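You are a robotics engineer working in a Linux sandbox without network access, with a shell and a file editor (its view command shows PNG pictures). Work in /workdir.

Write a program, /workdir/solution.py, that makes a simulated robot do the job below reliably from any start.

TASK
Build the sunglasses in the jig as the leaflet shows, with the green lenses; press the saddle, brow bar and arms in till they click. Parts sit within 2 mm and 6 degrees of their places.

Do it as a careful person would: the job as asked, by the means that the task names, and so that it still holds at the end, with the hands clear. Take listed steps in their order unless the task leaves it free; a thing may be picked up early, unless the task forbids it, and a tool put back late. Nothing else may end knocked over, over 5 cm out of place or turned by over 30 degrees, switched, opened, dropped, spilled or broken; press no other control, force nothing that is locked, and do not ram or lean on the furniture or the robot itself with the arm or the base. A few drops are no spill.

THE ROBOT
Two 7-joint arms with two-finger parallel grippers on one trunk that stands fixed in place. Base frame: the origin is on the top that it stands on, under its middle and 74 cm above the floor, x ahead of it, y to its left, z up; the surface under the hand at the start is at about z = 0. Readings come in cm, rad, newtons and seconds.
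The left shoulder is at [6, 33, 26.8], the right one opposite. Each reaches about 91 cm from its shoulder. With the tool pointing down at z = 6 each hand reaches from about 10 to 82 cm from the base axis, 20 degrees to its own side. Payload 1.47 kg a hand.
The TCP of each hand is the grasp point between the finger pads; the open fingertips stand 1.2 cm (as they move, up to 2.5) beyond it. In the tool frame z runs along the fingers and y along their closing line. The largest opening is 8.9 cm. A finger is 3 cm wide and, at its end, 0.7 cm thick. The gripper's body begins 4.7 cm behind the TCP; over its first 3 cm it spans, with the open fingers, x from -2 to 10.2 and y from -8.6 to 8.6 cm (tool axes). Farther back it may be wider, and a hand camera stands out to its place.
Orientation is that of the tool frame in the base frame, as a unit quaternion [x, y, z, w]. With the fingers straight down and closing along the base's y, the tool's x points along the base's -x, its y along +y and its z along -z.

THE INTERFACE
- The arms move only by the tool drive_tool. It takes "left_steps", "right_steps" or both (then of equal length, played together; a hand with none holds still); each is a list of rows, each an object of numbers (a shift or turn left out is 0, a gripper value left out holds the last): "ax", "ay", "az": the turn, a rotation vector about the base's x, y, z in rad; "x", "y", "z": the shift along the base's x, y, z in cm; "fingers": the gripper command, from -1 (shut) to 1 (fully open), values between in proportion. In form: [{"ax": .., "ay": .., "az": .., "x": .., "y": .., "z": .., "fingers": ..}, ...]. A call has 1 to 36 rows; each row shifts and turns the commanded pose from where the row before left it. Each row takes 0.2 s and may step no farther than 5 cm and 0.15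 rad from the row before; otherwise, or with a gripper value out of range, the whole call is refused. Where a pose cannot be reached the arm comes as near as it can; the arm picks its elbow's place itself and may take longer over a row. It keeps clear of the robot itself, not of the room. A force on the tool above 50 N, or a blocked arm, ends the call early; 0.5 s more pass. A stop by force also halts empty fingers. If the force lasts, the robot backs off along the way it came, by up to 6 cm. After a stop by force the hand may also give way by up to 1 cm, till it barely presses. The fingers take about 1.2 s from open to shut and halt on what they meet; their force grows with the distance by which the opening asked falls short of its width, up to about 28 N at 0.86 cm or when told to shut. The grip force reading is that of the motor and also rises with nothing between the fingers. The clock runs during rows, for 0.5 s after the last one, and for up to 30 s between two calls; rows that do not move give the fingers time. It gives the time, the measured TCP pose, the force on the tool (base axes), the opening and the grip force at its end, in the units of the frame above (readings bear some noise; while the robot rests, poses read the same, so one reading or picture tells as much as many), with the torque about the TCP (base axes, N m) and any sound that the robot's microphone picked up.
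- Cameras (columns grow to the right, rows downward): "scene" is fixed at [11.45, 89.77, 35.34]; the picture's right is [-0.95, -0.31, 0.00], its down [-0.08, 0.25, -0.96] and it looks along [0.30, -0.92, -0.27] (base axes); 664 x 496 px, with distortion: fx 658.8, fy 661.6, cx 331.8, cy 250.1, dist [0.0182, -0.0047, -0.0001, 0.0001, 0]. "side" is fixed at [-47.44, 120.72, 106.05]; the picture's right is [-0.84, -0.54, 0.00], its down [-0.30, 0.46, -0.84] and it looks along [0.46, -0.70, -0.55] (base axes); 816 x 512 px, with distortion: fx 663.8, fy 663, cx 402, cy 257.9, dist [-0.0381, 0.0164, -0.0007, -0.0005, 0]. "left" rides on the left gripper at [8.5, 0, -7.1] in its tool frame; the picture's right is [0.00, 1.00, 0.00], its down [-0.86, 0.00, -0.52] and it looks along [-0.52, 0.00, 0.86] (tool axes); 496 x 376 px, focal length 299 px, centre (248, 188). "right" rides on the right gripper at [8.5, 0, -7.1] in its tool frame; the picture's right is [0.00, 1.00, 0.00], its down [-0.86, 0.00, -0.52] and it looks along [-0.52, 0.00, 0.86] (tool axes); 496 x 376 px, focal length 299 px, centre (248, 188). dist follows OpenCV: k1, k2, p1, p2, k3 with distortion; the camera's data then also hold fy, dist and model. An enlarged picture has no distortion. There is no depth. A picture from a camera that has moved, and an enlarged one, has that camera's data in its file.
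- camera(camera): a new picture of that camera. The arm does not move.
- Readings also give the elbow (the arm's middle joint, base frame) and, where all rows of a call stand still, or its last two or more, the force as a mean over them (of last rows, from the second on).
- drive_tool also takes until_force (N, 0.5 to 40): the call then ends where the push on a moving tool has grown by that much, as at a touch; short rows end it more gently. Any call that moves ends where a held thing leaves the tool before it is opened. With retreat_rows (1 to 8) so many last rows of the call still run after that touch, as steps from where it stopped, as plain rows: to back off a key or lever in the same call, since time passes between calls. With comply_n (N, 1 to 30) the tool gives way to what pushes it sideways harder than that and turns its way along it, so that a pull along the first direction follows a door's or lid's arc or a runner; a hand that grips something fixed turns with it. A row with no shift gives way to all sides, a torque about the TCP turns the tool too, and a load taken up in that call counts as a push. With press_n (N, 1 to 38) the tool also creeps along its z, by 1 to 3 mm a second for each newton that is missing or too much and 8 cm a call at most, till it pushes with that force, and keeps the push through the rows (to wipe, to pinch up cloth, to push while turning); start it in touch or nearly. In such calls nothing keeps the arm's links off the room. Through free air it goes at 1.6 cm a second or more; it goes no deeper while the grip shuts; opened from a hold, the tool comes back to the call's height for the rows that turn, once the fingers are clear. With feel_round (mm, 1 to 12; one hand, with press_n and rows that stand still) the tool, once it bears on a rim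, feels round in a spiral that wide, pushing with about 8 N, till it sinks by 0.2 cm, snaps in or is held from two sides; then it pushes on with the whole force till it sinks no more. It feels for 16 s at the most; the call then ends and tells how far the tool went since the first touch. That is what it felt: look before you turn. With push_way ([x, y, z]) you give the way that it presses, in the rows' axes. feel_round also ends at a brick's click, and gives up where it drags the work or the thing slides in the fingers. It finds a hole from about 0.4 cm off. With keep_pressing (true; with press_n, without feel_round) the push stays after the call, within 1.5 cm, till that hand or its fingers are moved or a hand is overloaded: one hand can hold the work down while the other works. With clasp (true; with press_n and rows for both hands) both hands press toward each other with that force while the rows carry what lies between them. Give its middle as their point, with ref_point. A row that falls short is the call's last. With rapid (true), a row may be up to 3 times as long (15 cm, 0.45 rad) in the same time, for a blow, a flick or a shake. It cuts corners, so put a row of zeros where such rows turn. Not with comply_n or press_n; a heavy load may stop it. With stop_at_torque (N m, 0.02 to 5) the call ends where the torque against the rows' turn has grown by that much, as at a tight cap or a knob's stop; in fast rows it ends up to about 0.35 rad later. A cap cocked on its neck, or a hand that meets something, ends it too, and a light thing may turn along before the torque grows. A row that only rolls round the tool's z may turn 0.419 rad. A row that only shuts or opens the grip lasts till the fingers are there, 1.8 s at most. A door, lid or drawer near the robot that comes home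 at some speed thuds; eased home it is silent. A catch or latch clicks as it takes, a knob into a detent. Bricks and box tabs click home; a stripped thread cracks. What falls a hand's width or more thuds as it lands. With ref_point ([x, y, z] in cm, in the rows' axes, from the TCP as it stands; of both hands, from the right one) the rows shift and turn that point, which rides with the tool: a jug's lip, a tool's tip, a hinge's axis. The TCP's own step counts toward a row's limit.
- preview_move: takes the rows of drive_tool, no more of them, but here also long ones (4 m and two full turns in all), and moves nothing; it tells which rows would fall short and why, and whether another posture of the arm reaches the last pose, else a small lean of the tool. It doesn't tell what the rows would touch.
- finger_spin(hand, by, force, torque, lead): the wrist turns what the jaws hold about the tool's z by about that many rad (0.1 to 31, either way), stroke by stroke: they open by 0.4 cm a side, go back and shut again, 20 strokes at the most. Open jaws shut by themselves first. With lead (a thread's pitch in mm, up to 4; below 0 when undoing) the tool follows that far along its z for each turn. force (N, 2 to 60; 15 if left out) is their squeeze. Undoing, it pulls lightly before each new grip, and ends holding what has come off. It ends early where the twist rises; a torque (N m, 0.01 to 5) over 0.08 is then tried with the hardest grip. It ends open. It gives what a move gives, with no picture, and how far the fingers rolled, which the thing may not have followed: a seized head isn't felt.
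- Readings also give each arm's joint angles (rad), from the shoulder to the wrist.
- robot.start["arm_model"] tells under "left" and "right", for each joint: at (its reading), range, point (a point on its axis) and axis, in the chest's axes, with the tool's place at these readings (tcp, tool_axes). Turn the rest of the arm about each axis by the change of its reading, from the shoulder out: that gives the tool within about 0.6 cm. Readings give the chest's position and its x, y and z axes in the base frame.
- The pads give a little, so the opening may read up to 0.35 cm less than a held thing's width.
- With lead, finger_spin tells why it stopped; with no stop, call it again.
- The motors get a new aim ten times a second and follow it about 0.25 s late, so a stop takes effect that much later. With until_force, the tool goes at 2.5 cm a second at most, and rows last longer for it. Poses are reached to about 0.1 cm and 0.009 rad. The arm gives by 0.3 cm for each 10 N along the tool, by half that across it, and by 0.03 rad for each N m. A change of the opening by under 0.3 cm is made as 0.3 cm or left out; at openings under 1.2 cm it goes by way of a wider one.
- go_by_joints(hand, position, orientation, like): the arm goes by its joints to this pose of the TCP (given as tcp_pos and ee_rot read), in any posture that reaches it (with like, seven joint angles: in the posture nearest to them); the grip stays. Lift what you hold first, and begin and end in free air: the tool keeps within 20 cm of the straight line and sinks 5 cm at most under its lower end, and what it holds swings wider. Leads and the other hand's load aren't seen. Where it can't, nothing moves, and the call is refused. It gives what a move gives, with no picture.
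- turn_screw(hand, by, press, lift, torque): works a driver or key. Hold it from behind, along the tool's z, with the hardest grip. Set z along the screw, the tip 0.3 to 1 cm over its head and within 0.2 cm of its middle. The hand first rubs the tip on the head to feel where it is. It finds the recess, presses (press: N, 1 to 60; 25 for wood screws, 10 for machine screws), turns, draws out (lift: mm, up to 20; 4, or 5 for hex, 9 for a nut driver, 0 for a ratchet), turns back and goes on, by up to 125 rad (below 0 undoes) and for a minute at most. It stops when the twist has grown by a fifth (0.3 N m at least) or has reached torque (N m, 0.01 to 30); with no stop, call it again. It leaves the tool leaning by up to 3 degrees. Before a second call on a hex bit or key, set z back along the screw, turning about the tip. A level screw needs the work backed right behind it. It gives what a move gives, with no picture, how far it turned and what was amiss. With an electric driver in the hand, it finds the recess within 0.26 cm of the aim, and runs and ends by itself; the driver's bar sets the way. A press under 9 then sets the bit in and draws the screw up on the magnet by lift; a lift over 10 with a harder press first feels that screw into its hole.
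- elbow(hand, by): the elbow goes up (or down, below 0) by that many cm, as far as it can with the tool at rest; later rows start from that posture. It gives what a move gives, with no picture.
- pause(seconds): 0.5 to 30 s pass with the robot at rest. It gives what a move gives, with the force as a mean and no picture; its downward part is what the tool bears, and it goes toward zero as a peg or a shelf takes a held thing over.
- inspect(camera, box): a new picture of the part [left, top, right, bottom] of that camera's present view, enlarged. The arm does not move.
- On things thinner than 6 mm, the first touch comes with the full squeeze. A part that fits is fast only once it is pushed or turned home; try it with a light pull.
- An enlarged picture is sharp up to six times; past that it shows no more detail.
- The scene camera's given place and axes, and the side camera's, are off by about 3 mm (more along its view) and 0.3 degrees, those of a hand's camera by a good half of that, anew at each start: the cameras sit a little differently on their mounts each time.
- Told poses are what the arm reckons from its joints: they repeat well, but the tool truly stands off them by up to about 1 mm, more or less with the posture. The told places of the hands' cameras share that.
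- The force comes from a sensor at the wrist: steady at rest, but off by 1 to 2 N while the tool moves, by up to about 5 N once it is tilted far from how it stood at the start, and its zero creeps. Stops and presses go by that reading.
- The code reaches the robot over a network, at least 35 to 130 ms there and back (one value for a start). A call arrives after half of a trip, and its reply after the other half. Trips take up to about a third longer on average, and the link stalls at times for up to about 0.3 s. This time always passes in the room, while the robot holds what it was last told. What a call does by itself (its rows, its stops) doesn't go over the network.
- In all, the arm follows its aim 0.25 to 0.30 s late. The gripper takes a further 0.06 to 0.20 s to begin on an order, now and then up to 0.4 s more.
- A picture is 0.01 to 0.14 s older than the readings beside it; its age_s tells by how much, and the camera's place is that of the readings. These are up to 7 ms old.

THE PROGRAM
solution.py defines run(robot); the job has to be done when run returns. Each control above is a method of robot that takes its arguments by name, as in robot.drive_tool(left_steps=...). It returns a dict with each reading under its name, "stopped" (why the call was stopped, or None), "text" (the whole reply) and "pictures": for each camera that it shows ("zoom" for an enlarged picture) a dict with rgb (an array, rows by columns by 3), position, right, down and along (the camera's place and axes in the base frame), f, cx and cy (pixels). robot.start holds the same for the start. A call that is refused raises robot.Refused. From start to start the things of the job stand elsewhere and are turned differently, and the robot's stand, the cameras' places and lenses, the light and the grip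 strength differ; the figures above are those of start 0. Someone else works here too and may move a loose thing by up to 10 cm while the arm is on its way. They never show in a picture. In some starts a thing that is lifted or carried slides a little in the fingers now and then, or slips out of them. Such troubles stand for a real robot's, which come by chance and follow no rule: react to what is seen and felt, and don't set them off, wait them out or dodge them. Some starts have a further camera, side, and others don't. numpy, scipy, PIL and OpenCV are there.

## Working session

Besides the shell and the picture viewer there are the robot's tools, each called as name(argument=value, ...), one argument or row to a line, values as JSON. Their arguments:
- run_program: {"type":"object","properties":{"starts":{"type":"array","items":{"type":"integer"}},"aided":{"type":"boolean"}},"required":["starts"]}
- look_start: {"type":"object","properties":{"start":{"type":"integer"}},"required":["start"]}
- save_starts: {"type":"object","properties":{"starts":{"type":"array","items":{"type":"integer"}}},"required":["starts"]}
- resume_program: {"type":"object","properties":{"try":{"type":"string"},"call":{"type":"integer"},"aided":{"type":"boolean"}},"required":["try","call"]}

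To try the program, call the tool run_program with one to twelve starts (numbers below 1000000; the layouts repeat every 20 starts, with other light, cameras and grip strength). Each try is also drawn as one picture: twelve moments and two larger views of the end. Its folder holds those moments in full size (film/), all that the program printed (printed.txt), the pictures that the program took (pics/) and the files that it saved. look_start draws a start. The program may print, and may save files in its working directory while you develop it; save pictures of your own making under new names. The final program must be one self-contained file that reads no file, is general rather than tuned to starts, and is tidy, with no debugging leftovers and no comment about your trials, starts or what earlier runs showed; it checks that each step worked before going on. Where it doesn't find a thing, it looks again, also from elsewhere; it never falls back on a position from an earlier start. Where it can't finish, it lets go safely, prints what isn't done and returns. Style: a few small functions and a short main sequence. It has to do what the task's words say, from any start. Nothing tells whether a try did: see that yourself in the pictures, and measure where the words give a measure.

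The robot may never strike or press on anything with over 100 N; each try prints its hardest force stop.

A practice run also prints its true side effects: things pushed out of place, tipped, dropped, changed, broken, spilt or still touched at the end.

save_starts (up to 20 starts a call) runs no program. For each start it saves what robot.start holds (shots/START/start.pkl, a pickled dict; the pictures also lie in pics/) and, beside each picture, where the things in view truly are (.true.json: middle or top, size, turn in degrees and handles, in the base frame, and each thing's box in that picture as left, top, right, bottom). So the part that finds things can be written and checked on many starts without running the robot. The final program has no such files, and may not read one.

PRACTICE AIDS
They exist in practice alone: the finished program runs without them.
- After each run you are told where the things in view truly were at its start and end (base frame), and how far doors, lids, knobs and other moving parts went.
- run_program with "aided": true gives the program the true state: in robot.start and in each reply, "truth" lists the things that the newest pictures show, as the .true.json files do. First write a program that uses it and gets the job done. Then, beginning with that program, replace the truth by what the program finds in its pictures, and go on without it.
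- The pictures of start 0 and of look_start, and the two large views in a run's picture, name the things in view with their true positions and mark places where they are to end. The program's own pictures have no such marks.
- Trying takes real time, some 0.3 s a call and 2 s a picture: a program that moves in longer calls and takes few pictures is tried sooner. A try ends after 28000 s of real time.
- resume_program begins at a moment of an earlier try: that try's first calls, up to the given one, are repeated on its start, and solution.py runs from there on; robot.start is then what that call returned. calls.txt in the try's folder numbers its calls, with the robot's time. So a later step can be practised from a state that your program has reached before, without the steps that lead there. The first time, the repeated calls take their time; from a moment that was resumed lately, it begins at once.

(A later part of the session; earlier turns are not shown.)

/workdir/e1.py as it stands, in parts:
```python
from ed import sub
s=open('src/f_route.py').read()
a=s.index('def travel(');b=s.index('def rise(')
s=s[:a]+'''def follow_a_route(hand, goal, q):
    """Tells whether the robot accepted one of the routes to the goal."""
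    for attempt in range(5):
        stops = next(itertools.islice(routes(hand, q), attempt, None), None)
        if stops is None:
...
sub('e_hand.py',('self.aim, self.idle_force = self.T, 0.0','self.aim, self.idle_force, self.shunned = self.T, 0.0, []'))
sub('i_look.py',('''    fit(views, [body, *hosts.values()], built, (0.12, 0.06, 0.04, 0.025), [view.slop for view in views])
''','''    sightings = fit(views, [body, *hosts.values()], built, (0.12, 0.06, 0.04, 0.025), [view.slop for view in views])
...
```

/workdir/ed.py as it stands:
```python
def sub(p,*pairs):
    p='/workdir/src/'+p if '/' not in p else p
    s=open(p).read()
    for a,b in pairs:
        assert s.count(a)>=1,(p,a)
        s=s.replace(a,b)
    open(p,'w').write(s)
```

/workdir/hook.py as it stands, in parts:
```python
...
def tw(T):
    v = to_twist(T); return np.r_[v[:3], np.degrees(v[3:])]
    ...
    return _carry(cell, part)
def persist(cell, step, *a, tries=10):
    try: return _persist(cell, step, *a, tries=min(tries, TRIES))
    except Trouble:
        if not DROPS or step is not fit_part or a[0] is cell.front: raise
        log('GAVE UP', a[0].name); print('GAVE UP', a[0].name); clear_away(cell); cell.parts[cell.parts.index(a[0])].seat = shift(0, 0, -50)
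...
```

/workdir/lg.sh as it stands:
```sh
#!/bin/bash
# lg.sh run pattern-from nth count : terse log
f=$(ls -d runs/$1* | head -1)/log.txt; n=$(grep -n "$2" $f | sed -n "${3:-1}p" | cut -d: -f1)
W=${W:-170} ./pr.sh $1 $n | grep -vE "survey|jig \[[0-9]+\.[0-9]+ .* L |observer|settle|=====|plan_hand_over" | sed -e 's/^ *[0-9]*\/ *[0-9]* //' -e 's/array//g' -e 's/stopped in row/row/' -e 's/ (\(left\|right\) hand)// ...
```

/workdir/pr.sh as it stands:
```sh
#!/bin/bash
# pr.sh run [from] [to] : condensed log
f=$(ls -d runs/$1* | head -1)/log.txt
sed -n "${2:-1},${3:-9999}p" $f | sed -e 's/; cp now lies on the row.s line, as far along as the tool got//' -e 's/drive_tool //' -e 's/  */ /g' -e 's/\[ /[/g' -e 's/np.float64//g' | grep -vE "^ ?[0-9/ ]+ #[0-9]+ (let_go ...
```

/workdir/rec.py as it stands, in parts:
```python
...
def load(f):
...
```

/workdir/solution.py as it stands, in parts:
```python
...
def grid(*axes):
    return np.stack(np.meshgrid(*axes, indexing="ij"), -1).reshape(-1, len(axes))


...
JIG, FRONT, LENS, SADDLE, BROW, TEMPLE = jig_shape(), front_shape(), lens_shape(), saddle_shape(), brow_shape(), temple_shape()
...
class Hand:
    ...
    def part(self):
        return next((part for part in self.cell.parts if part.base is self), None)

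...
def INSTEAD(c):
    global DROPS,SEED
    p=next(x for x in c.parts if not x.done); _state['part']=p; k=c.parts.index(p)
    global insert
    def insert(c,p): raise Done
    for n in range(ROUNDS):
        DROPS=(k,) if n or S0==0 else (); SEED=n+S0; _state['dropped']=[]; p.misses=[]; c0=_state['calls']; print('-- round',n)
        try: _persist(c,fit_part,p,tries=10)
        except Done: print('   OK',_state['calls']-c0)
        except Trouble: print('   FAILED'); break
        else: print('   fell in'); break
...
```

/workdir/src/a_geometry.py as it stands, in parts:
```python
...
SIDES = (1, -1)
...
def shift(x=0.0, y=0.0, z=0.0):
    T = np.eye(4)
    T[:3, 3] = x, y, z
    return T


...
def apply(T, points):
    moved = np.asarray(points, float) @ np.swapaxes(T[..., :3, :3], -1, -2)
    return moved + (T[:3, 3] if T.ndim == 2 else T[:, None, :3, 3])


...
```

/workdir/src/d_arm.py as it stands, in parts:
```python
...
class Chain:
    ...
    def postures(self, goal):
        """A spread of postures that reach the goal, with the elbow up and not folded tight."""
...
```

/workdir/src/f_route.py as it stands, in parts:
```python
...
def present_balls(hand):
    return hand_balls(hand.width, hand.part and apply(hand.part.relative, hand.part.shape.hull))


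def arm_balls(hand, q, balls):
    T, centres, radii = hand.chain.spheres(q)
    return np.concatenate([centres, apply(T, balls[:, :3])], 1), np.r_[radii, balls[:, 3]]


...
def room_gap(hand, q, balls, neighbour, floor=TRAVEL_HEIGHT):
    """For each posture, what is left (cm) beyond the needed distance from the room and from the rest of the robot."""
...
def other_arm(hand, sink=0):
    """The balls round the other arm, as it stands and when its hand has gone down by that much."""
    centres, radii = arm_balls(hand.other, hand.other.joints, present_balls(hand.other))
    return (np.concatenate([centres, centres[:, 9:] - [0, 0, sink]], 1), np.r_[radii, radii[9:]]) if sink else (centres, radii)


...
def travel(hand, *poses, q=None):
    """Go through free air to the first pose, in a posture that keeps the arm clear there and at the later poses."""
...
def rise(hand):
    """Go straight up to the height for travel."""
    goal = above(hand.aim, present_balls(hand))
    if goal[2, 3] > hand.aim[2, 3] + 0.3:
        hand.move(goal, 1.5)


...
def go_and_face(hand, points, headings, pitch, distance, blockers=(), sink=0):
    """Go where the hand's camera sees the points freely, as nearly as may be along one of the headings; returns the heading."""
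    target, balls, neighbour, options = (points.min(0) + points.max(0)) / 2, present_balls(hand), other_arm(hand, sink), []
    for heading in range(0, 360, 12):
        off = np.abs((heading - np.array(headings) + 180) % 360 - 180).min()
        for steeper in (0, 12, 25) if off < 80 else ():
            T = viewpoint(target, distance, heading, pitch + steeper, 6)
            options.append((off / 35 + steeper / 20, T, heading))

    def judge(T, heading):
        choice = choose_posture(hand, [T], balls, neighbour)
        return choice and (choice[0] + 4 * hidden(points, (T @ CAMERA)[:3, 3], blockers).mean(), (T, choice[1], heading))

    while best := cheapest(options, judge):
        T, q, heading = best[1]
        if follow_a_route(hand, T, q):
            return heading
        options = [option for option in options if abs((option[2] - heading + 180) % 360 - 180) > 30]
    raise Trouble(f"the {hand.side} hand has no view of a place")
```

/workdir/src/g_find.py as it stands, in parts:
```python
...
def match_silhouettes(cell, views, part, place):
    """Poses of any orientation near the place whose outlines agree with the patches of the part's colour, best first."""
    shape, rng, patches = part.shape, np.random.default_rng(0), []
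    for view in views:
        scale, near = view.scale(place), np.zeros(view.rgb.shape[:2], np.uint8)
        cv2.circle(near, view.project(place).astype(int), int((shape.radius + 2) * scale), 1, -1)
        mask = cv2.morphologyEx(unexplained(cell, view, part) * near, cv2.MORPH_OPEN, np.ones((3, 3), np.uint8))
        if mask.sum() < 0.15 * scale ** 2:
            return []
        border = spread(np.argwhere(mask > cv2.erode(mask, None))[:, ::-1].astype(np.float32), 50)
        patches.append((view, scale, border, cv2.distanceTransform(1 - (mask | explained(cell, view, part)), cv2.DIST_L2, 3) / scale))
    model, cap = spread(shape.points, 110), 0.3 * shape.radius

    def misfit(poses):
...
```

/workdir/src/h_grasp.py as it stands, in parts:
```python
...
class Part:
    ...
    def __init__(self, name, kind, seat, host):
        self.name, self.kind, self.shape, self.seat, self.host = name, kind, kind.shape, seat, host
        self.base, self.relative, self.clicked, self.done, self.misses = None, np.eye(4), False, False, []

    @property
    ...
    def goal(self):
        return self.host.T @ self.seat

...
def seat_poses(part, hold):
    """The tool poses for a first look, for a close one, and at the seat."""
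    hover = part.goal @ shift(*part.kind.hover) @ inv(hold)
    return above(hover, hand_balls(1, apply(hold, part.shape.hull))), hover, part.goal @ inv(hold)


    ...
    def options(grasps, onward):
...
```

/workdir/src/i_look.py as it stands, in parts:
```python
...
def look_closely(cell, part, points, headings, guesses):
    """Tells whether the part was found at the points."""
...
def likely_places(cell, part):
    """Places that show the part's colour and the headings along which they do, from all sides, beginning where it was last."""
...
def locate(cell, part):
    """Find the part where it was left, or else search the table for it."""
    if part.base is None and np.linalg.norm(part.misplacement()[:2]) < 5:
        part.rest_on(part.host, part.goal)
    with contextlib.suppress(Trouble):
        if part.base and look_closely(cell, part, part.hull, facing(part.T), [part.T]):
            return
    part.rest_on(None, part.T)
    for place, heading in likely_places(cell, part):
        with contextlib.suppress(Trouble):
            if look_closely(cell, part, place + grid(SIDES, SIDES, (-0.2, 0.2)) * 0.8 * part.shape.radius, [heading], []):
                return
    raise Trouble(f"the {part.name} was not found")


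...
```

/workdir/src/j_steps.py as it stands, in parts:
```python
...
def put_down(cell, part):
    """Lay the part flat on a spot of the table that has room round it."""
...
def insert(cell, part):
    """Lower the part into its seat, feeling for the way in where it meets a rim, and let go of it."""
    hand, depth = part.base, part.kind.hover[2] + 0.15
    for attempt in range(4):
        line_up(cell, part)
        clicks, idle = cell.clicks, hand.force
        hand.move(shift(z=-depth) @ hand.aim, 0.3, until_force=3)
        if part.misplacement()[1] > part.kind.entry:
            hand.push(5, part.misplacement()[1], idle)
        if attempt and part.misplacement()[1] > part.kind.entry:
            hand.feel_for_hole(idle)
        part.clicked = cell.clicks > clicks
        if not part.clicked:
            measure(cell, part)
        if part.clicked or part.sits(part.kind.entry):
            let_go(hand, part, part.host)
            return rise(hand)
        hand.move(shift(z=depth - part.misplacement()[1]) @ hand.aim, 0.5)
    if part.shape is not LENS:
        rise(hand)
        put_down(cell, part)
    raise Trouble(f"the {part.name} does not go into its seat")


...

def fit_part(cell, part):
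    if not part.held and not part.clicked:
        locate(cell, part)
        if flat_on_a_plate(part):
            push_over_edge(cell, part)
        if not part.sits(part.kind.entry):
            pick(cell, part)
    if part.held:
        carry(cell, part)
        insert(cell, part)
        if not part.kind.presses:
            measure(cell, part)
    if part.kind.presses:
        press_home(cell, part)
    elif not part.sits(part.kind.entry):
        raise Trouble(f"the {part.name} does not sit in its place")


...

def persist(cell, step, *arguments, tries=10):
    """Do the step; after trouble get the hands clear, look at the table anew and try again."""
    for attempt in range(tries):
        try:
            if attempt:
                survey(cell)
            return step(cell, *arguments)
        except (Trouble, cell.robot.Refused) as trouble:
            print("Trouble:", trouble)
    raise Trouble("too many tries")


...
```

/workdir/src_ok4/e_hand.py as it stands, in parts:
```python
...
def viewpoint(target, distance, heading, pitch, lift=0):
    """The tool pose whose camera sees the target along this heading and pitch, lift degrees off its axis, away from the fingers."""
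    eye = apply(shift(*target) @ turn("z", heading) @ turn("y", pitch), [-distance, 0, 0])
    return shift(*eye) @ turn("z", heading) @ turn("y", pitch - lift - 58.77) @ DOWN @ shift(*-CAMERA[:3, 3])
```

resume_program(
  try="059_start160",
  call=598,
)

```text
start 160: the program ran to its end; ended at 1703 s after 377 calls; force stops 0; side effects: nose saddle is still touched; picture: runs/061_start160/film.png
truly, at the start (base frame, cm): frame front middle [29.3, 35.3, 3.1], turned -106.0 degrees; green lens middle [24.2, -20.4, 3.4], turned -88.0 degrees; green lens middle [35.8, -20.0, 3.4], turned -88.0 degrees; nose saddle middle [39.6, 21.0, 1.5], turned -125.0 degrees; brow bar middle [36.5, 33.2, 2.9], turned -106.0 degrees; temple arm middle [33.2, -30.3, 3.2], turned -88.0 degrees; temple arm middle [33.4, -36.5, 3.2], turned -88.0 degrees; yellow lens middle [41.6, -19.9, 3.4], turned -88.0 degrees; sunglasses leaflet middle [62.9, 0.5, 13.3], turned -90.0 degrees; left sunglasses parts board middle [36.0, 33.4, 2.1], turned -106.0 degrees; yellow lens middle [30.0, -20.2, 3.4], turned -88.0 degrees; frame jig middle [35.9, 0.5, 2.9], turned -90.0 degrees; right sunglasses parts board middle [33.3, -28.3, 2.1], turned -88.0 degrees
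truly, at the end (base frame, cm): frame front middle [30.2, 0.6, 3.7], turned -90.0 degrees; green lens middle [29.6, 4.0, 4.1], turned 90.0 degrees; green lens middle [29.6, -2.8, 4.1], turned -90.0 degrees; nose saddle middle [30.7, 0.6, 9.6], turned -91.0 degrees; brow bar middle [36.5, 33.2, 2.9], turned -106.0 degrees; temple arm middle [33.2, -30.3, 3.2], turned -88.0 degrees; temple arm middle [33.3, -36.5, 3.2], turned -88.0 degrees; frame jig middle [35.6, 0.6, 2.9], turned -90.0 degrees; yellow lens middle [30.0, -20.2, 3.4], turned -88.0 degrees; yellow lens middle [41.6, -19.9, 3.4], turned -88.0 degrees; sunglasses leaflet middle [62.9, 0.5, 13.3], turned -90.0 degrees; right sunglasses parts board middle [33.2, -28.3, 2.1], turned -88.0 degrees; left sunglasses parts board middle [36.0, 33.4, 2.1], turned -106.0 degrees
-- round 0
Trouble: the nose saddle could not be gripped in a way that suits its seat
   OK 60
-- round 1
Trouble: injected drop of nose saddle
Trouble: the fingers missed the nose saddle
Trouble: the nose saddle could not be gripped in a way that suits its seat
   OK 79
-- round 2
Trouble: injected drop of nose saddle
Trouble: the nose saddle is not seen where it should be
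Trouble: the nose saddle is not seen where it should be
Trouble: the nose saddle has shifted in the fingers
Trouble: the nose saddle could not be gripped in a way that suits its seat
Trouble: the nose saddle is no longer where it was seen
   OK 131
-- round 3
Trouble: injected drop of nose saddle
Trouble: the right hand has no view of a place
Trouble: the right hand has no view of a place
Trouble: the right hand has no view of a place
Trouble: the right hand has no view of a place
Trouble: the right hand has no view of a place
Trouble: the right hand has no view of a place
Trouble: the right hand has no view of a place
Trouble: the right hand has no view of a place
Trouble: the right hand has no view of a place
   FAILED
END [1, 1, 1, 0, 0, 0, 0] 960 calls 0 clicks
```

```bash
cd /workdir && W=190 ./lg.sh 061_start160 "INJECT" 1 90 | grep -v "blobs"
```

```text
#661 INJECT drop at [29.98 -0.66 9.66]
#663 !! injected drop of nose saddle
#674 seen d010_saddle [0.0, 0.81] (([37.11, 3.68, 1.71]), 'low 1.40', '')
#674 right grasp 14 w2.58 open 3.98 tilt 12 
#679 coverage 1.00 d011_ready
#683 !! the fingers missed the nose saddle
#692 seen d012_saddle [0.0, 0.0] NONE
#698 seen d014_saddle [0.0, 0.67] (([33.73, 9.73, 1.59]), 'low 0.88', '')
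#698 left grasp 14 w2.58 open 3.98 tilt 13 
#702 coverage 1.00 d015_ready
#704 width 2.6
#706 hand_over nose saddle
#706 None
#706 put_down nose saddle
#709 >> uf3 row 18: FORCE [22. -3.93 2.68] [-0.3 -0.6 0.7]
#712 !! the nose saddle could not be gripped in a way that suits its seat
#720 seen d016_saddle [0.66] (([19.89, -3.87, 0.38]), 'low 0.02', ([-0.04, -0.23, -0.28, 11. , 0.91, 1.14]))
#720 left grasp 1 w1.02 open 2.42 tilt 16 
#725 coverage 1.00 d017_ready
#727 width 1.0
#737 meas d018_saddle [0.66] moved [0.01 -0.01 0.08 0.66 0.28 0.04] vs seat [0.08 0.78 6.33 0.68 0.43 -0.19] jig [-0.03 -0. 0. -0.02] 0.93/1 0.74/123 | 0.56/78 0.60/114
#742 INJECT drop at [32.92 -0.45 10.59]
#743 >> {} heard: thud [35.21 -0.45 12.95] [0.7 -0.8 -0.3]
#744 !! injected drop of nose saddle
#755 seen d020_saddle [0.0, 0.75] (([31.33, 1.74, 2.43]), 'low 1.42', '')
#755 left grasp -1 w2.88 open 4.28 tilt 0 
#759 coverage 0.97 d021_ready
#761 width 2.76
#763 hand_over nose saddle
#763 ('grasp 6 w1.02', ([37.47, 4.34, 13.88]), ([-0. , -0.98, -0.18]), ([-0. , 0.5 , -0.87]))
#769 seen d022_saddle [0.12, 0.2] NONE
#769 !! the nose saddle is not seen where it should be
#769 REFUSED go_by_joints it found no way there; nothing moved [37.49 4.41 13.89] [0.18 0.18 0.01 2.61 1.69 1.34 2.19] -> [32.84 16.05 26.76] [0.22 -0.14 -0.21 2.28 0.71 1.72 -0.3
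#769 REFUSED go_by_joints it found no way there; nothing moved [37.49 4.41 13.89] [0.18 0.18 0.01 2.61 1.69 1.34 2.19] -> [28.22 27.72 39.67] [0.44 -0.64 -0.19 2.08 0.01 1.89 -2.5
#769 REFUSED go_by_joints it found no way there; nothing moved [37.49 4.41 13.89] [0.18 0.18 0.01 2.61 1.69 1.34 2.19] -> [29.98 8.43 28.21] [0.31 -0.23 -0.09 2.35 0.85 1.61 -0.2 
#775 hand_over nose saddle
#775 ('grasp 6 w1.02', ([37.47, 4.34, 13.88]), ([-0. , -0.98, -0.18]), ([-0. , 0.5 , -0.87]))
#776 REFUSED go_by_joints it found no way there; nothing moved [32.89 16.13 26.77] [0.19 -0.13 -0.19 2.27 0.71 1.73 -0.34] -> [37.47 4.34 13.88] [0.17 0.17 0.02 2.61 1.69 1.33 2.1
#776 REFUSED go_by_joints it found no way there; nothing moved [32.89 16.13 26.77] [0.19 -0.13 -0.19 2.27 0.71 1.73 -0.34] -> [37.47 4.34 13.88] [0.17 0.17 0.02 2.61 1.69 1.33 2.1
#782 seen d023_saddle [0.2, 0.27] NONE
#782 !! the nose saddle is not seen where it should be
#782 REFUSED go_by_joints it found no way there; nothing moved [37.49 4.37 13.92] [0.23 0.17 -0.04 2.62 1.69 1.34 2.19] -> [32.89 16.06 26.8 ] [0.24 -0.14 -0.24 2.28 0.72 1.73 -0.
#782 REFUSED go_by_joints it found no way there; nothing moved [37.49 4.37 13.92] [0.23 0.17 -0.04 2.62 1.69 1.34 2.19] -> [28.22 27.72 39.67] [0.44 -0.64 -0.19 2.08 0.01 1.89 -2.
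#782 REFUSED go_by_joints it found no way there; nothing moved [37.49 4.37 13.92] [0.23 0.17 -0.04 2.62 1.69 1.34 2.19] -> [29.93 8.34 28.43] [0.33 -0.23 -0.11 2.35 0.85 1.61 -0.2
#782 REFUSED go_by_joints it found no way there; nothing moved [37.49 4.37 13.92] [0.23 0.17 -0.04 2.62 1.69 1.34 2.19] -> [31.79 13. 28.03] [0.33 -0.31 -0.11 2.3 0.6 1.55 -0.2 ]
#788 hand_over nose saddle
#788 ('grasp 6 w1.02', ([37.47, 4.34, 13.88]), ([-0. , -0.98, -0.18]), ([-0. , 0.5 , -0.87]))
#789 REFUSED go_by_joints it found no way there; nothing moved [32.87 16.07 26.82] [0.22 -0.14 -0.21 2.27 0.71 1.72 -0.33] -> [37.47 4.34 13.88] [0.17 0.17 0.02 2.61 1.69 1.33 2.1
#789 REFUSED go_by_joints it found no way there; nothing moved [32.87 16.07 26.82] [0.22 -0.14 -0.21 2.27 0.71 1.72 -0.33] -> [37.47 4.34 13.88] [0.17 0.17 0.02 2.61 1.69 1.33 2.1
#795 seen d024_saddle [0.17, 0.7] (([35.87, 3.19, 13.62]), 'low 11.77', ([1.01, -0.09, -1.07, 3.62, 58.11, 20.07]))
#795 !! the nose saddle has shifted in the fingers
#795 REFUSED go_by_joints it found no way there; nothing moved [37.45 4.38 13.96] [0.17 0.17 0.02 2.62 1.69 1.33 2.19] -> [32.85 16.05 26.81] [0.21 -0.14 -0.21 2.28 0.71 1.72 -0.3
#795 REFUSED go_by_joints it found no way there; nothing moved [37.45 4.38 13.96] [0.17 0.17 0.02 2.62 1.69 1.33 2.19] -> [28.22 27.72 39.67] [0.44 -0.64 -0.19 2.08 0.01 1.89 -2.5
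#795 REFUSED go_by_joints it found no way there; nothing moved [37.45 4.38 13.96] [0.17 0.17 0.02 2.62 1.69 1.33 2.19] -> [30. 8.39 28.23] [0.3 -0.23 -0.08 2.35 0.85 1.61 -0.19]
#795 REFUSED go_by_joints it found no way there; nothing moved [37.45 4.38 13.96] [0.17 0.17 0.02 2.62 1.69 1.33 2.19] -> [31.87 13.07 27.89] [0.3 -0.31 -0.08 2.3 0.59 1.55 -0.19]
#801 hand_over nose saddle
#801 None
#801 put_down nose saddle
#804 >> uf3 row 18: FORCE [22. -3.95 2.48] [0.3 -0.1 0.9]
#807 !! the nose saddle could not be gripped in a way that suits its seat
#815 seen d025_saddle [0.6] (([20.39, -3.25, 0.74]), 'low 0.08', ([0.09, 0.75, -0.08, -13.04, -3.85, 9.5 ]))
#815 left grasp 18 w2.58 open 3.98 tilt 28 
#820 coverage 0.00 d026_ready
#820 !! the nose saddle is no longer where it was seen
#829 seen d027_saddle [0.0, 0.0] NONE
#835 seen d029_saddle [0.0, 0.74] (([22.96, -8.51, 0.69]), 'low 0.06', '')
#835 left grasp 19 w2.58 open 3.98 tilt 30 
#841 coverage 1.00 d030_ready
#843 width 2.6
#845 hand_over nose saddle
#845 ('grasp 1 w1.02', ([35. , 4.69, 12.74]), ([-0. , -0.84, -0.54]), ([-0. , 0.84, -0.54]))
#851 seen d031_saddle [0.75] (([34.99, 2.33, 13.73]), 'low 12.36', ([0.03, 0.08, 0.1 , 0.65, 0.69, -0.03]))
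#854 seen d032_saddle [0.73] (([34.99, 2.33, 13.75]), 'low 12.38', ([0.01, -0.02, 0.01, 0.28, 0.52, 0.01]))
#856 width 1.0
#868 meas d033_saddle [0.65] moved [-0.05 -0. 0.08 -1.2 -0.14 -0.14] vs seat [-0.02 0.6 6.29 -1.3 -0.04 0.06] jig [0.02 -0.01 0.01 0.08] 0.74/120 | 0.69/142 0.57/98
#873 INJECT drop at [32.55 1.1 10.39]
#874 >> {} heard: thud [34.83 1.01 12.9 ] [-0.2 -0.1 0. ]
#875 !! injected drop of nose saddle
#886 seen d035_saddle [0.0, 0.79] (([31.36, 0.55, 2.03]), 'low 1.38', '')
#886 right grasp -1 w0.47 open 1.87 tilt 0 
#891 coverage 1.00 d036_ready
#892 >> uf4 row 7: FORCE [33.17 -1.36 3.96] [-0.5 0. 1.1]
#893 width 0.44
#895 hand_over nose saddle
#895 ('grasp 6 w1.02', ([36.48, -6.31, 14.84]), ([0. , 0.76, -0.65]), ([0. , -0.76, -0.65]))
```

```bash
cd /workdir && W=250 ./lg.sh 061_start160 "INJECT" 3 24 | tail -16;  grep observer runs/061_start160/log.txt | tail -3
```

```text
#893 width 0.44
#895 hand_over nose saddle
#895 ('grasp 6 w1.02', ([36.48, -6.31, 14.84]), ([0. , 0.76, -0.65]), ([0. , -0.76, -0.65]))
#901 seen d037_saddle [0.44, 0.63] (([35.12, -3.3 , 15.54]), 'low 14.01', ([0.21, -0.08, 0.27, -0.32, 7.3 , -0.49]))
#904 seen d038_saddle [0.82] (([35.14, -3.31, 15.53]), 'low 14.00', ([0.01, 0. , -0.01, -0.02, 0.08, 0.09]))
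#906 width 1.0
#912 !! the right hand has no view of a place
#918 !! the right hand has no view of a place
#924 !! the right hand has no view of a place
#930 !! the right hand has no view of a place
#936 !! the right hand has no view of a place
#942 !! the right hand has no view of a place
#948 !! the right hand has no view of a place
#954 !! the right hand has no view of a place
#960 !! the right hand has no view of a place
#960 END [1, 1, 1, 0, 0, 0, 0]
 1123/ 102 #656   observer right [-90.  90.] 336 tilt 40
 1268/ 205 #735   observer right [-90.  90.] 96 tilt 40
 1532/ 452 #866   observer left [-90.  90.] 264 tilt 40
```

```bash
cd /workdir && cat > t_v.py <<'E'
from rec import *
c,p,V,d=load('runs/061_start160/state918.pkl'); p=c.saddle; h=p.base
print(h.side,tw(p.relative)); off.travel(h,*seat_poses(p,p.relative)); print(tw(h.T),h.joints)
cen,r=arm_balls(h,h.joints,present_balls(h)); print(np.c_[cen[0],r][:17].round(0).tolist())
o=h.other; low=apply(p.goal@shift(*p.kind.hover),p.shape.hull); target=(low.min(0)+low.max(0))/2
for hd in range(0,360,24):
    s=''
    for dist in (23,28):
      for st in (25,37,50):
        T=viewpoint(target,dist,hd,st,6); q=o.chain.postures(T)
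        s+=' -' if not len(q) else ' %5.1f/%5.1f'%(room_gap(o,q,present_balls(o),None).max(),room_gap(o,q,present_balls(o),other_arm(o,6)).max())
    print(hd,s)
E
python t_v.py
```

```text
Traceback (most recent call last):
  File "/workdir/t_v.py", line 2, in <module>
    c,p,V,d=load('runs/061_start160/state918.pkl'); p=c.saddle; h=p.base
            ~~~~^^^^^^^^^^^^^^^^^^^^^^^^^^^^^^^^^^
  File "/workdir/rec.py", line 6, in load
    d=pickle.load(open(f,'rb')); r=Fake(0); c=Cell(r); r.cell=c; r.hold={}
                  ~~~~^^^^^^^^
FileNotFoundError: [Errno 2] No such file or directory: 'runs/061_start160/state918.pkl'
```

```bash
cd /workdir && f=$(ls runs/061_start160/state9[12]*.pkl | tail -1); sed -i "s#runs/061_start160/state918.pkl#$f#" t_v.py; python t_v.py
```

```text
left [   1.97    0.      2.24 -122.05  122.05  -10.68]
[  32.73    0.57   12.46   -0.44 -169.81   -0.23] [ 0.78  0.07  0.04  2.26  0.15  0.94 -2.42]
[[1.0, 28.0, 27.0, 6.0], [3.0, 29.0, 37.0, 6.0], [7.0, 32.0, 46.0, 6.0], [9.0, 30.0, 56.0, 7.0], [17.0, 33.0, 56.0, 6.0], [21.0, 24.0, 58.0, 6.0], [21.0, 17.0, 52.0, 5.0], [25.0, 13.0, 47.0, 5.0], [31.0, 12.0, 42.0, 5.0], [35.0, 10.0, 37.0, 5.0], [31.0, 6.0, 38.0, 6.0], [37.0, 0.0, 36.0, 6.0], [36.0, 1.0, 30.0, 5.0], [35.0, 1.0, 24.0, 6.0], [34.0, 1.0, 22.0, 6.0], [25.0, 1.0, 22.0, 3.0], [39.0, 1.0, 22.0, 3.0]]
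0   -1.3/ -1.3   2.5/ -2.9  10.3/ -4.7  -5.3/ -5.3   2.3/  2.1   8.1/ -1.7
24  -   5.6/ -2.2  12.3/ -4.1 -   5.0/  2.5  10.9/ -1.0
48  -   2.9/ -0.9  10.3/ -2.8 - -   9.4/ -0.6
72  -   4.0/ -0.9  10.8/ -3.3 -   2.5/  2.5  10.2/ -0.5
96    6.4/ -0.1   8.9/ -2.4  13.2/ -5.1   6.4/  4.3   8.9/  1.7  13.4/ -2.1
120   15.5/ -1.6  15.7/ -3.8  16.5/ -6.5  15.1/  2.9  17.1/ -0.1  16.6/ -4.4
144    9.8/ -2.4  14.1/ -5.3  17.4/ -8.8   8.2/  1.9  13.3/ -2.6  18.4/ -6.9
168    6.6/ -2.6  11.2/ -7.3  16.6/-11.2   4.3/  0.8   9.9/ -4.4  16.3/ -8.8
192    6.3/ -2.5  11.0/ -7.2  16.4/-11.2   3.9/  0.8   9.6/ -4.4  16.1/ -8.7
216    9.0/ -3.8  13.4/ -5.2  18.3/ -8.7 -  12.5/ -4.0  18.0/ -7.7
240   14.3/ -6.0  16.6/ -7.6  18.7/-10.1 -  16.2/ -7.5  17.8/-11.7
264   15.8/ -6.2  16.7/ -9.5  18.7/-11.3  13.5/ -5.6  16.2/ -6.3  18.5/ -9.2
288    6.5/ -2.7  12.5/ -6.7  16.3/ -9.2   4.3/ -1.3  10.5/ -8.1  14.1/-10.0
312    3.4/ -0.3  10.8/ -2.8  15.2/ -6.6  -0.0/ -3.6   7.8/ -2.5  12.3/ -8.5
336    3.9/  0.6   6.3/ -2.2  12.8/ -4.7   2.6/  2.5   7.7/  1.7  11.5/ -3.4
```

```bash
cd /workdir && cat > e_tmp.py <<'E'
from ed import sub
sub('f_route.py',('''        for steeper in (0, 12, 25) if off < 80 else ():
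            T = viewpoint(target, distance, heading, pitch + steeper, 6)
            options.append((off / 35 + steeper / 20, T, heading))''','''        for steeper, farther in grid((0, 12, 25), (0, 5, 10)) if off < 80 else ():
            T = viewpoint(target, distance + farther, heading, pitch + steeper, 6)
            options.append((off / 35 + steeper / 20 + farther / 5, T, heading))'''))
sub('h_grasp.py',("        self.base, self.relative, self.clicked, self.done, self.misses = None, np.eye(4), False, False, []\n",
"        self.base, self.relative, self.clicked, self.done = None, np.eye(4), False, False\n        self.misses, self.tries_in_hand = [], 0\n"))
sub('j_steps.py',("""    if part.shape is not LENS:
        rise(hand)
        put_down(cell, part)
""",""),
("""def fit_part(cell, part):
    if not part.held and not part.clicked:
""","""def fit_part(cell, part):
    part.tries_in_hand = part.tries_in_hand + 1 if part.held else 0
    if part.tries_in_hand > 2:
        put_down(cell, part)
    if not part.held and not part.clicked:
"""),("tries=10","tries=20"))
E
python e_tmp.py; sed -i 's/def persist(cell, step, \*a, tries=10)/def persist(cell, step, *a, tries=20)/' hook.py; sed -i 's/p.misses=\[\]; c0/p.misses=[]; p.tries_in_hand=-1; c0/' x_lens8.txt; f=$(ls runs/061_start160/state9[12]*.pkl | tail -1); echo $f;  python build.py dev "$(cat x_lens8.txt)" "RESUME=('057_start218',$(grep '===== nose' runs/057_start218/log.txt | head -1 | sed 's/.*state //'),1); ROUNDS=16; S0=0"; tail -1 solution.py
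```

```text
runs/061_start160/state928.pkl
2031 lines
RESUME=('057_start218',156,1); ROUNDS=16; S0=0
```

resume_program(
  try="057_start218",
  call=156,
)

```text
start 218: the program ran to its end; ended at 2463 s after 1178 calls; force stops 0; side effects: nose saddle is still touched; picture: runs/062_start218/film.png
truly, at the start (base frame, cm): frame front middle [19.9, 33.1, 3.1], turned 74.0 degrees; green lens middle [17.3, -18.8, 3.4], turned -82.0 degrees; green lens middle [28.8, -17.2, 3.4], turned -82.0 degrees; nose saddle middle [36.8, 41.7, 1.5], turned 78.0 degrees; brow bar middle [26.3, 33.3, 2.9], turned -95.0 degrees; temple arm middle [27.4, -27.6, 3.2], turned -82.0 degrees; temple arm middle [28.3, -33.8, 3.2], turned -82.0 degrees; sunglasses leaflet middle [53.4, -2.0, 13.3], turned -90.0 degrees; yellow lens middle [34.5, -16.3, 3.4], turned -82.0 degrees; yellow lens middle [23.0, -18.0, 3.4], turned -82.0 degrees; frame jig middle [25.9, 0.5, 2.9], turned -90.0 degrees; left sunglasses parts board middle [25.8, 33.4, 2.1], turned -95.0 degrees; right sunglasses parts board middle [27.2, -25.6, 2.1], turned -82.0 degrees
truly, at the end (base frame, cm): frame front middle [20.4, 0.5, 3.7], turned -90.0 degrees; green lens middle [19.8, 3.9, 4.1], turned 90.0 degrees; green lens middle [19.9, -3.0, 4.1], turned -90.0 degrees; nose saddle middle [20.9, 0.6, 10.5], turned -90.0 degrees; brow bar middle [26.3, 33.3, 2.9], turned -95.0 degrees; temple arm middle [27.3, -27.6, 3.2], turned -82.0 degrees; temple arm middle [28.2, -33.8, 3.2], turned -82.0 degrees; frame jig middle [25.9, 0.5, 2.9], turned -90.0 degrees; yellow lens middle [23.0, -18.0, 3.4], turned -82.0 degrees; yellow lens middle [34.5, -16.3, 3.4], turned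 -82.0 degrees; right sunglasses parts board middle [27.2, -25.6, 2.1], turned -82.0 degrees; sunglasses leaflet middle [53.4, -2.0, 13.3], turned -90.0 degrees; left sunglasses parts board middle [25.8, 33.4, 2.1], turned -95.0 degrees
-- round 0
Trouble: injected drop of nose saddle
   OK 58
-- round 1
Trouble: injected drop of nose saddle
   OK 32
-- round 2
Trouble: injected drop of nose saddle
Trouble: the nose saddle could not be gripped in a way that suits its seat
Trouble: the nose saddle is no longer where it was seen
Trouble: the fingers missed the nose saddle
Trouble: the nose saddle could not be gripped in a way that suits its seat
   OK 186
-- round 3
Trouble: injected drop of nose saddle
Trouble: the nose saddle was not found
Trouble: the nose saddle was not found
   OK 175
-- round 4
Trouble: injected drop of nose saddle
   OK 46
-- round 5
Trouble: injected drop of nose saddle
Trouble: the nose saddle slipped out of the fingers
   OK 50
-- round 6
Trouble: injected drop of nose saddle
Trouble: the nose saddle slipped out of the fingers
   OK 54
-- round 7
Trouble: injected drop of nose saddle
Trouble: the fingers missed the nose saddle
Trouble: the nose saddle slipped out of the fingers
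   OK 87
-- round 8
Trouble: injected drop of nose saddle
   OK 44
-- round 9
Trouble: injected drop of nose saddle
Trouble: the nose saddle slipped out of the fingers
   OK 85
-- round 10
Trouble: injected drop of nose saddle
Trouble: the nose saddle could not be gripped in a way that suits its seat
   OK 67
-- round 11
Trouble: injected drop of nose saddle
Trouble: the fingers missed the nose saddle
   OK 52
-- round 12
Trouble: injected drop of nose saddle
Trouble: the nose saddle could not be gripped in a way that suits its seat
Trouble: the nose saddle is not seen where it should be
Trouble: the nose saddle is not seen where it should be
Trouble: the nose saddle is not seen where it should be
   OK 122
-- round 13
Trouble: injected drop of nose saddle
   OK 45
-- round 14
Trouble: injected drop of nose saddle
   OK 28
-- round 15
Trouble: injected drop of nose saddle
   OK 47
END [1, 1, 1, 0, 0, 0, 0] 1334 calls 0 clicks
```

```bash
cd /workdir; grep -E "grasp|INJECT|TROUBLE|None|width|seen" runs/062_start218/log.txt | sed -e 's/^ *[0-9]*\/ *[0-9]* //' -e 's/array//g' -e 's/  */ /g' -e 's/\[ /[/g' -e 's/!!!!! TROUBLE the nose saddle/!!/' -e 's/_saddle//' -e "s/, 'low/ low/" -e "s/', ([^)]*))$//" | grep -v "injected" | awk '/INJECT/{n++} n==3||n==4||n==8||n==12||n==13' | cut -c1-110
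```

```text
#250 INJECT drop at [20.53 3.24 10.47]
#262 seen d014 [0.0, 0.8] (([22.73, 2.76, 2.06]) low 1.42', '')
#262 left grasp -1 w3.13 open 4.53 tilt 0 
#268 width 3.13
#270 None
#276 !! could not be gripped in a way that suits its seat
#284 seen d016 [0.08, 0.79] (([45.75, 28.42, 0.71]) low 0.06
#284 left grasp 16 w2.58 open 3.98 tilt 1 
#288 !! is no longer where it was seen
#297 seen d018 [0.0, 0.0] NONE
#306 seen d020 [0.0, 0.42] NONE
#313 seen d022 [0.0, 0.63] NONE
#336 seen d030 [0.0, 0.79] (([51.06, 22.21, 0.7 ]) low 0.05', '')
#336 left grasp -1 w2.57 open 3.97 tilt 40 
#342 width 2.48
#344 ('grasp 7 w1.02', ([35.28, 6.22, 17.41]), ([-0. , -0.94, -0.35]), ([-0. , 0.94, -0.35]))
#351 seen d032 [0.7] (([35.2 , 3.21, 16.43]) low 15.12
#354 seen d033 [0.77] (([35.19, 3.28, 16.42]) low 15.11
#358 !!!!! TROUBLE the fingers missed the nose saddle
#374 seen d036 [0.0, 0.38] NONE
#380 seen d038 [0.0, 0.66] (([41.43, -8.23, 0.71]) low 0.08', '')
#380 right grasp -1 w1.04 open 2.44 tilt 0 
#386 width 0.95
#388 None
#394 !! could not be gripped in a way that suits its seat
#402 seen d040 [0.73] (([47.35, -29.76, 0.73]) low 0.09
#402 right grasp 18 w2.58 open 3.98 tilt 29 
#408 width 2.58
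#410 ('grasp 1 w1.02', ([35. , -4.65, 18.74]), ([0. , 0.84, -0.54]), ([0. , -0.84, -0.54]))
#416 seen d042 [0.24, 0.67] (([34.73, -2.2 , 19.65]) low 18.03
#419 seen d043 [0.74] (([34.7 , -2.25, 19.62]) low 18.01
#421 width 0.99
#436 INJECT drop at [19.83 2.06 10.38]
#448 seen d046 [0.0, 0.0] NONE
#454 seen d048 [0.0, 0.0] NONE
#458 seen d049 [0.0, 0.0] NONE
#480 seen d057 [0.0, 0.33] NONE
#496 !! was not found
#505 seen d066 [0.0, 0.0] NONE
#511 seen d068 [0.0, 0.0] NONE
#515 seen d069 [0.0, 0.0] NONE
#537 seen d077 [0.0, 0.27] NONE
#553 !! was not found
#562 seen d086 [0.0, 0.0] NONE
#568 seen d088 [0.0, 0.0] NONE
#572 seen d089 [0.0, 0.0] NONE
#594 seen d097 [0.0, 0.78] (([20.31, 2. , 5.39]) low 4.25', '')
#594 left grasp 0 w1.02 open 2.42 tilt 25 
#600 width 0.95
#762 INJECT drop at [19.36 0.13 9.68]
#774 seen d122 [0.0, 0.75] (([21.42, 0.13, 2.1 ]) low 1.45', '')
#774 left grasp -1 w1.05 open 2.45 tilt 20 [0.85 0.31 0. ]
#783 !!!!! TROUBLE the fingers missed the nose saddle
#792 seen d124 [0.16, 0.79] (([21.78, -0.13, 2.08]) low 1.44
#792 left grasp -1 w2.78 open 4.18 tilt 0 
#799 width 2.75
#801 None
#804 !! slipped out of the fingers
#815 seen d127 [0.0, 0.78] (([42.88, 37.12, 0.65]) low 0.02', '')
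#815 left grasp 19 w2.58 open 3.98 tilt 30 
#821 width 2.58
#823 ('grasp 1 w1.02', ([35. , 4.74, 12.79]), ([-0. , -0.84, -0.54]), ([-0. , 0.84, -0.54]))
#829 seen d129 [0.79] (([34.96, 2.4 , 13.64]) low 12.27
#832 seen d130 [0.8] (([34.96, 2.4 , 13.64]) low 12.26
#834 width 0.99
#1042 INJECT drop at [17.71 -0.63 9.66]
#1054 seen d160 [0.0, 0.84] (([14.76, -11.03, 0.37]) low 0.05', '')
#1054 left grasp 11 w1.02 open 2.42 tilt 13 
#1065 !!!!! TROUBLE the fingers missed the nose saddle
#1076 seen d162 [0.0, 0.84] (([16.88, -12.64, 0.33]) low 0.01
#1076 left grasp 1 w1.02 open 2.42 tilt 18 
#1083 width 0.99
#1096 INJECT drop at [21.76 2.11 10.57]
#1109 seen d166 [0.0, 0.83] (([22.41, -2.08, 2.07]) low 1.43', '')
#1109 right grasp -1 w3.15 open 4.55 tilt 0 
#1115 width 3.13
#1117 None
#1123 !! could not be gripped in a way that suits its seat
#1131 seen d168 [0.8] (([45.45, 27.87, 0.68]) low 0.03
#1131 left grasp 17 w2.58 open 3.98 tilt 1 
#1137 width 2.58
#1139 ('grasp 7 w1.02', ([35. , 5.95, 15.2 ]), ([-0. , -0.77, -0.64]), ([-0. , 0.77, -0.64]))
#1145 seen d170 [0.23, 0.23] NONE
#1145 !! is not seen where it should be
#1151 ('grasp 7 w1.02', ([35. , 5.95, 15.2 ]), ([-0. , -0.77, -0.64]), ([-0. , 0.77, -0.64]))
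#1157 seen d171 [0.29, 0.2] NONE
#1157 !! is not seen where it should be
#1163 ('grasp 7 w1.02', ([35. , 5.95, 15.2 ]), ([-0. , -0.77, -0.64]), ([-0. , 0.77, -0.64]))
#1169 seen d172 [0.29, 0.23] NONE
#1169 !! is not seen where it should be
#1185 seen d173 [0.11, 0.79] (([45.74, 36.54, 0.63]) low -0.00
#1185 left grasp 19 w2.58 open 3.98 tilt 30 
#1191 width 2.58
#1193 ('grasp 1 w1.02', ([35. , 4.78, 12.71]), ([-0. , -0.84, -0.54]), ([-0. , 0.84, -0.54]))
#1199 seen d175 [0.26, 0.79] (([34.79, 2.44, 13.54]) low 11.96
#1202 seen d176 [0.81] (([34.77, 2.44, 13.58]) low 12.00
#1204 width 1.05
```

```bash
cd /workdir && python - <<'E'
import pickle,cv2,numpy as np
ims=[]
for n in ('r046','r048','r049','r057','r097','r170'):
    d=pickle.load(open(f'/workdir/runs/062_start218/{n}.pkl','rb'))
    im=np.hstack([cv2.imdecode(v['png'],1)[::-1,::-1,::-1] for v in d['views']]); im=cv2.resize(im,None,fx=.7,fy=.7); cv2.putText(im,n,(4,14),0,.5,(0,0,255),2); ims.append(im); print(n,d['place'].round(1))
cv2.imwrite('/workdir/v/a.png',np.vstack([np.hstack(ims[i:i+2]) for i in (0,2,4)]))
E
grep blobs runs/062_start218/log.txt | sed 's/.*#//' | awk '$1>436 && $1<496' | tr '\n' ';'
```

```text
r046 [21.3  3.3  2. ]
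r048 [21.1  0.8  2. ]
r049 [20.3  0.9  2. ]
r057 [22.6  2.   2. ]
r097 [22.6  2.   2. ]
r170 [35.   3.4 15.2]
444   blobs b045 [[21, 3]];450   blobs b047 [[21, 1], [20, 1]];461   blobs b050 [[21, 3]];464   blobs b051 [];467   blobs b052 [];469   blobs b053 [];472   blobs b054 [];474   blobs b055 [];476   blobs b056 [[23, 2]];482   blobs b058 [];484   blobs b059 [[22, 2]];487   blobs b060 [];489   blobs b061 [];491   blobs b062 [];494   blobs b063 [];
```

View /workdir/v/a.png

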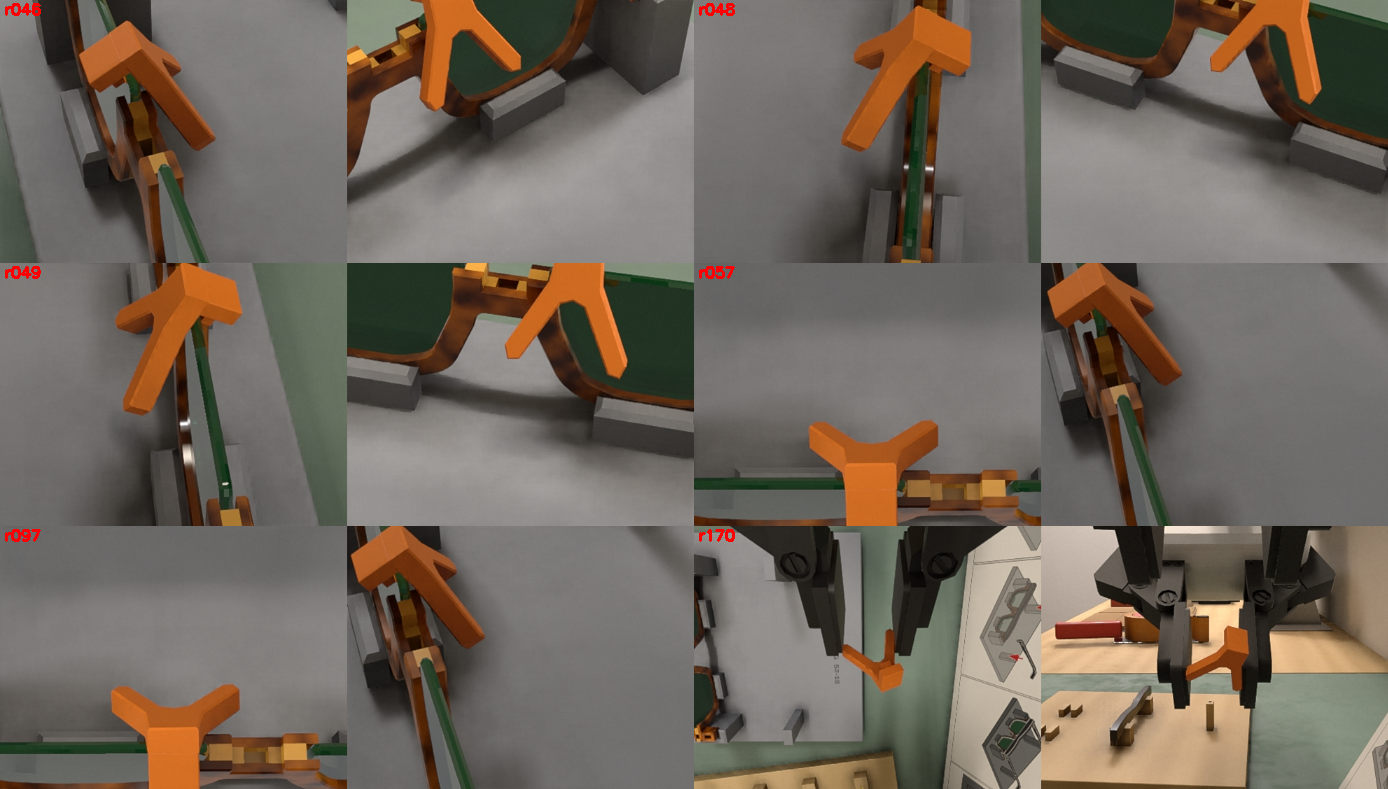

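```bash
cd /workdir && cat > e_tmp.py <<'E'
from ed import sub
sub('i_look.py',("""    for place, heading in likely_places(cell, part):
        with contextlib.suppress(Trouble):
            if look_closely(cell, part, place + grid(SIDES, SIDES, (-0.2, 0.2)) * 0.8 * part.shape.radius, [heading], []):""",
"""    sides = np.multiply(SIDES, 0.8 * part.shape.radius)
    for place, heading in likely_places(cell, part):
        with contextlib.suppress(Trouble):
            if look_closely(cell, part, place + grid(sides, sides, (-0.6, 2.8)), [heading], []):"""))
sub('g_find.py',("int((shape.radius + 2) * scale)","int((shape.radius + 3) * scale)"))
E
python e_tmp.py; sed -i 's/tries=10)/tries=20)/' x_lens8.txt; python build.py dev "$(cat x_lens8.txt)" "RESUME=('043_start160',72,1); ROUNDS=8; S0=0"
```

```text
2032 lines
```

resume_program(
  try="043_start160",
  call=72,
)

```text
start 160: the program ran to its end; ended at 1382 s after 765 calls; force stops 0; side effects: lens green is still touched; picture: runs/063_start160/film.png
truly, at the start (base frame, cm): frame front middle [29.3, 35.3, 3.1], turned -106.0 degrees; green lens middle [24.2, -20.4, 3.4], turned -88.0 degrees; green lens middle [35.8, -20.0, 3.4], turned -88.0 degrees; nose saddle middle [39.6, 21.0, 1.5], turned -125.0 degrees; brow bar middle [36.5, 33.2, 2.9], turned -106.0 degrees; temple arm middle [33.2, -30.3, 3.2], turned -88.0 degrees; temple arm middle [33.4, -36.5, 3.2], turned -88.0 degrees; yellow lens middle [41.6, -19.9, 3.4], turned -88.0 degrees; sunglasses leaflet middle [62.9, 0.5, 13.3], turned -90.0 degrees; left sunglasses parts board middle [36.0, 33.4, 2.1], turned -106.0 degrees; yellow lens middle [30.0, -20.2, 3.4], turned -88.0 degrees; frame jig middle [35.9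, 0.5, 2.9], turned -90.0 degrees; right sunglasses parts board middle [33.3, -28.3, 2.1], turned -88.0 degrees
truly, at the end (base frame, cm): frame front middle [30.4, 0.5, 3.7], turned -90.0 degrees; green lens middle [24.2, -20.4, 3.4], turned -88.0 degrees; green lens middle [30.1, -3.1, 10.1], turned -90.0 degrees; nose saddle middle [39.6, 21.0, 1.5], turned -125.0 degrees; brow bar middle [36.5, 33.2, 2.9], turned -106.0 degrees; temple arm middle [33.1, -30.3, 3.2], turned -88.0 degrees; temple arm middle [33.3, -36.5, 3.2], turned -88.0 degrees; frame jig middle [35.9, 0.5, 2.9], turned -90.0 degrees; yellow lens middle [30.0, -20.2, 3.4], turned -88.0 degrees; yellow lens middle [41.6, -19.9, 3.4], turned -88.0 degrees; sunglasses leaflet middle [63.1, 0.5, 13.3], turned -90.0 degrees; right sunglasses parts board middle [33.2, -28.3, 2.1], turned -88.0 degrees; left sunglasses parts board middle [36.0, 33.4, 2.1], turned -106.0 degrees
-- round 0
Trouble: injected drop of green lens
   OK 81
-- round 1
Trouble: injected drop of green lens
   OK 53
-- round 2
Trouble: injected drop of green lens
Trouble: the green lens slipped out of the fingers
   OK 80
-- round 3
Trouble: injected drop of green lens
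Trouble: the green lens has shifted in the fingers
Trouble: the green lens has shifted in the fingers
Trouble: the green lens could not be gripped in a way that suits its seat
Trouble: the green lens slipped out of the fingers
Trouble: the green lens is no longer where it was seen
Trouble: the green lens slipped out of the fingers
Trouble: the fingers missed the green lens
Trouble: the green lens slipped out of the fingers
   OK 241
-- round 4
Trouble: injected drop of green lens
Trouble: the green lens slipped out of the fingers
   OK 82
-- round 5
Trouble: injected drop of green lens
   OK 54
-- round 6
Trouble: injected drop of green lens
   OK 53
-- round 7
Trouble: injected drop of green lens
Trouble: the fingers missed the green lens
Trouble: the green lens could not be gripped in a way that suits its seat
   OK 121
END [1, 0, 0, 0, 0, 0, 0] 837 calls 0 clicks
```

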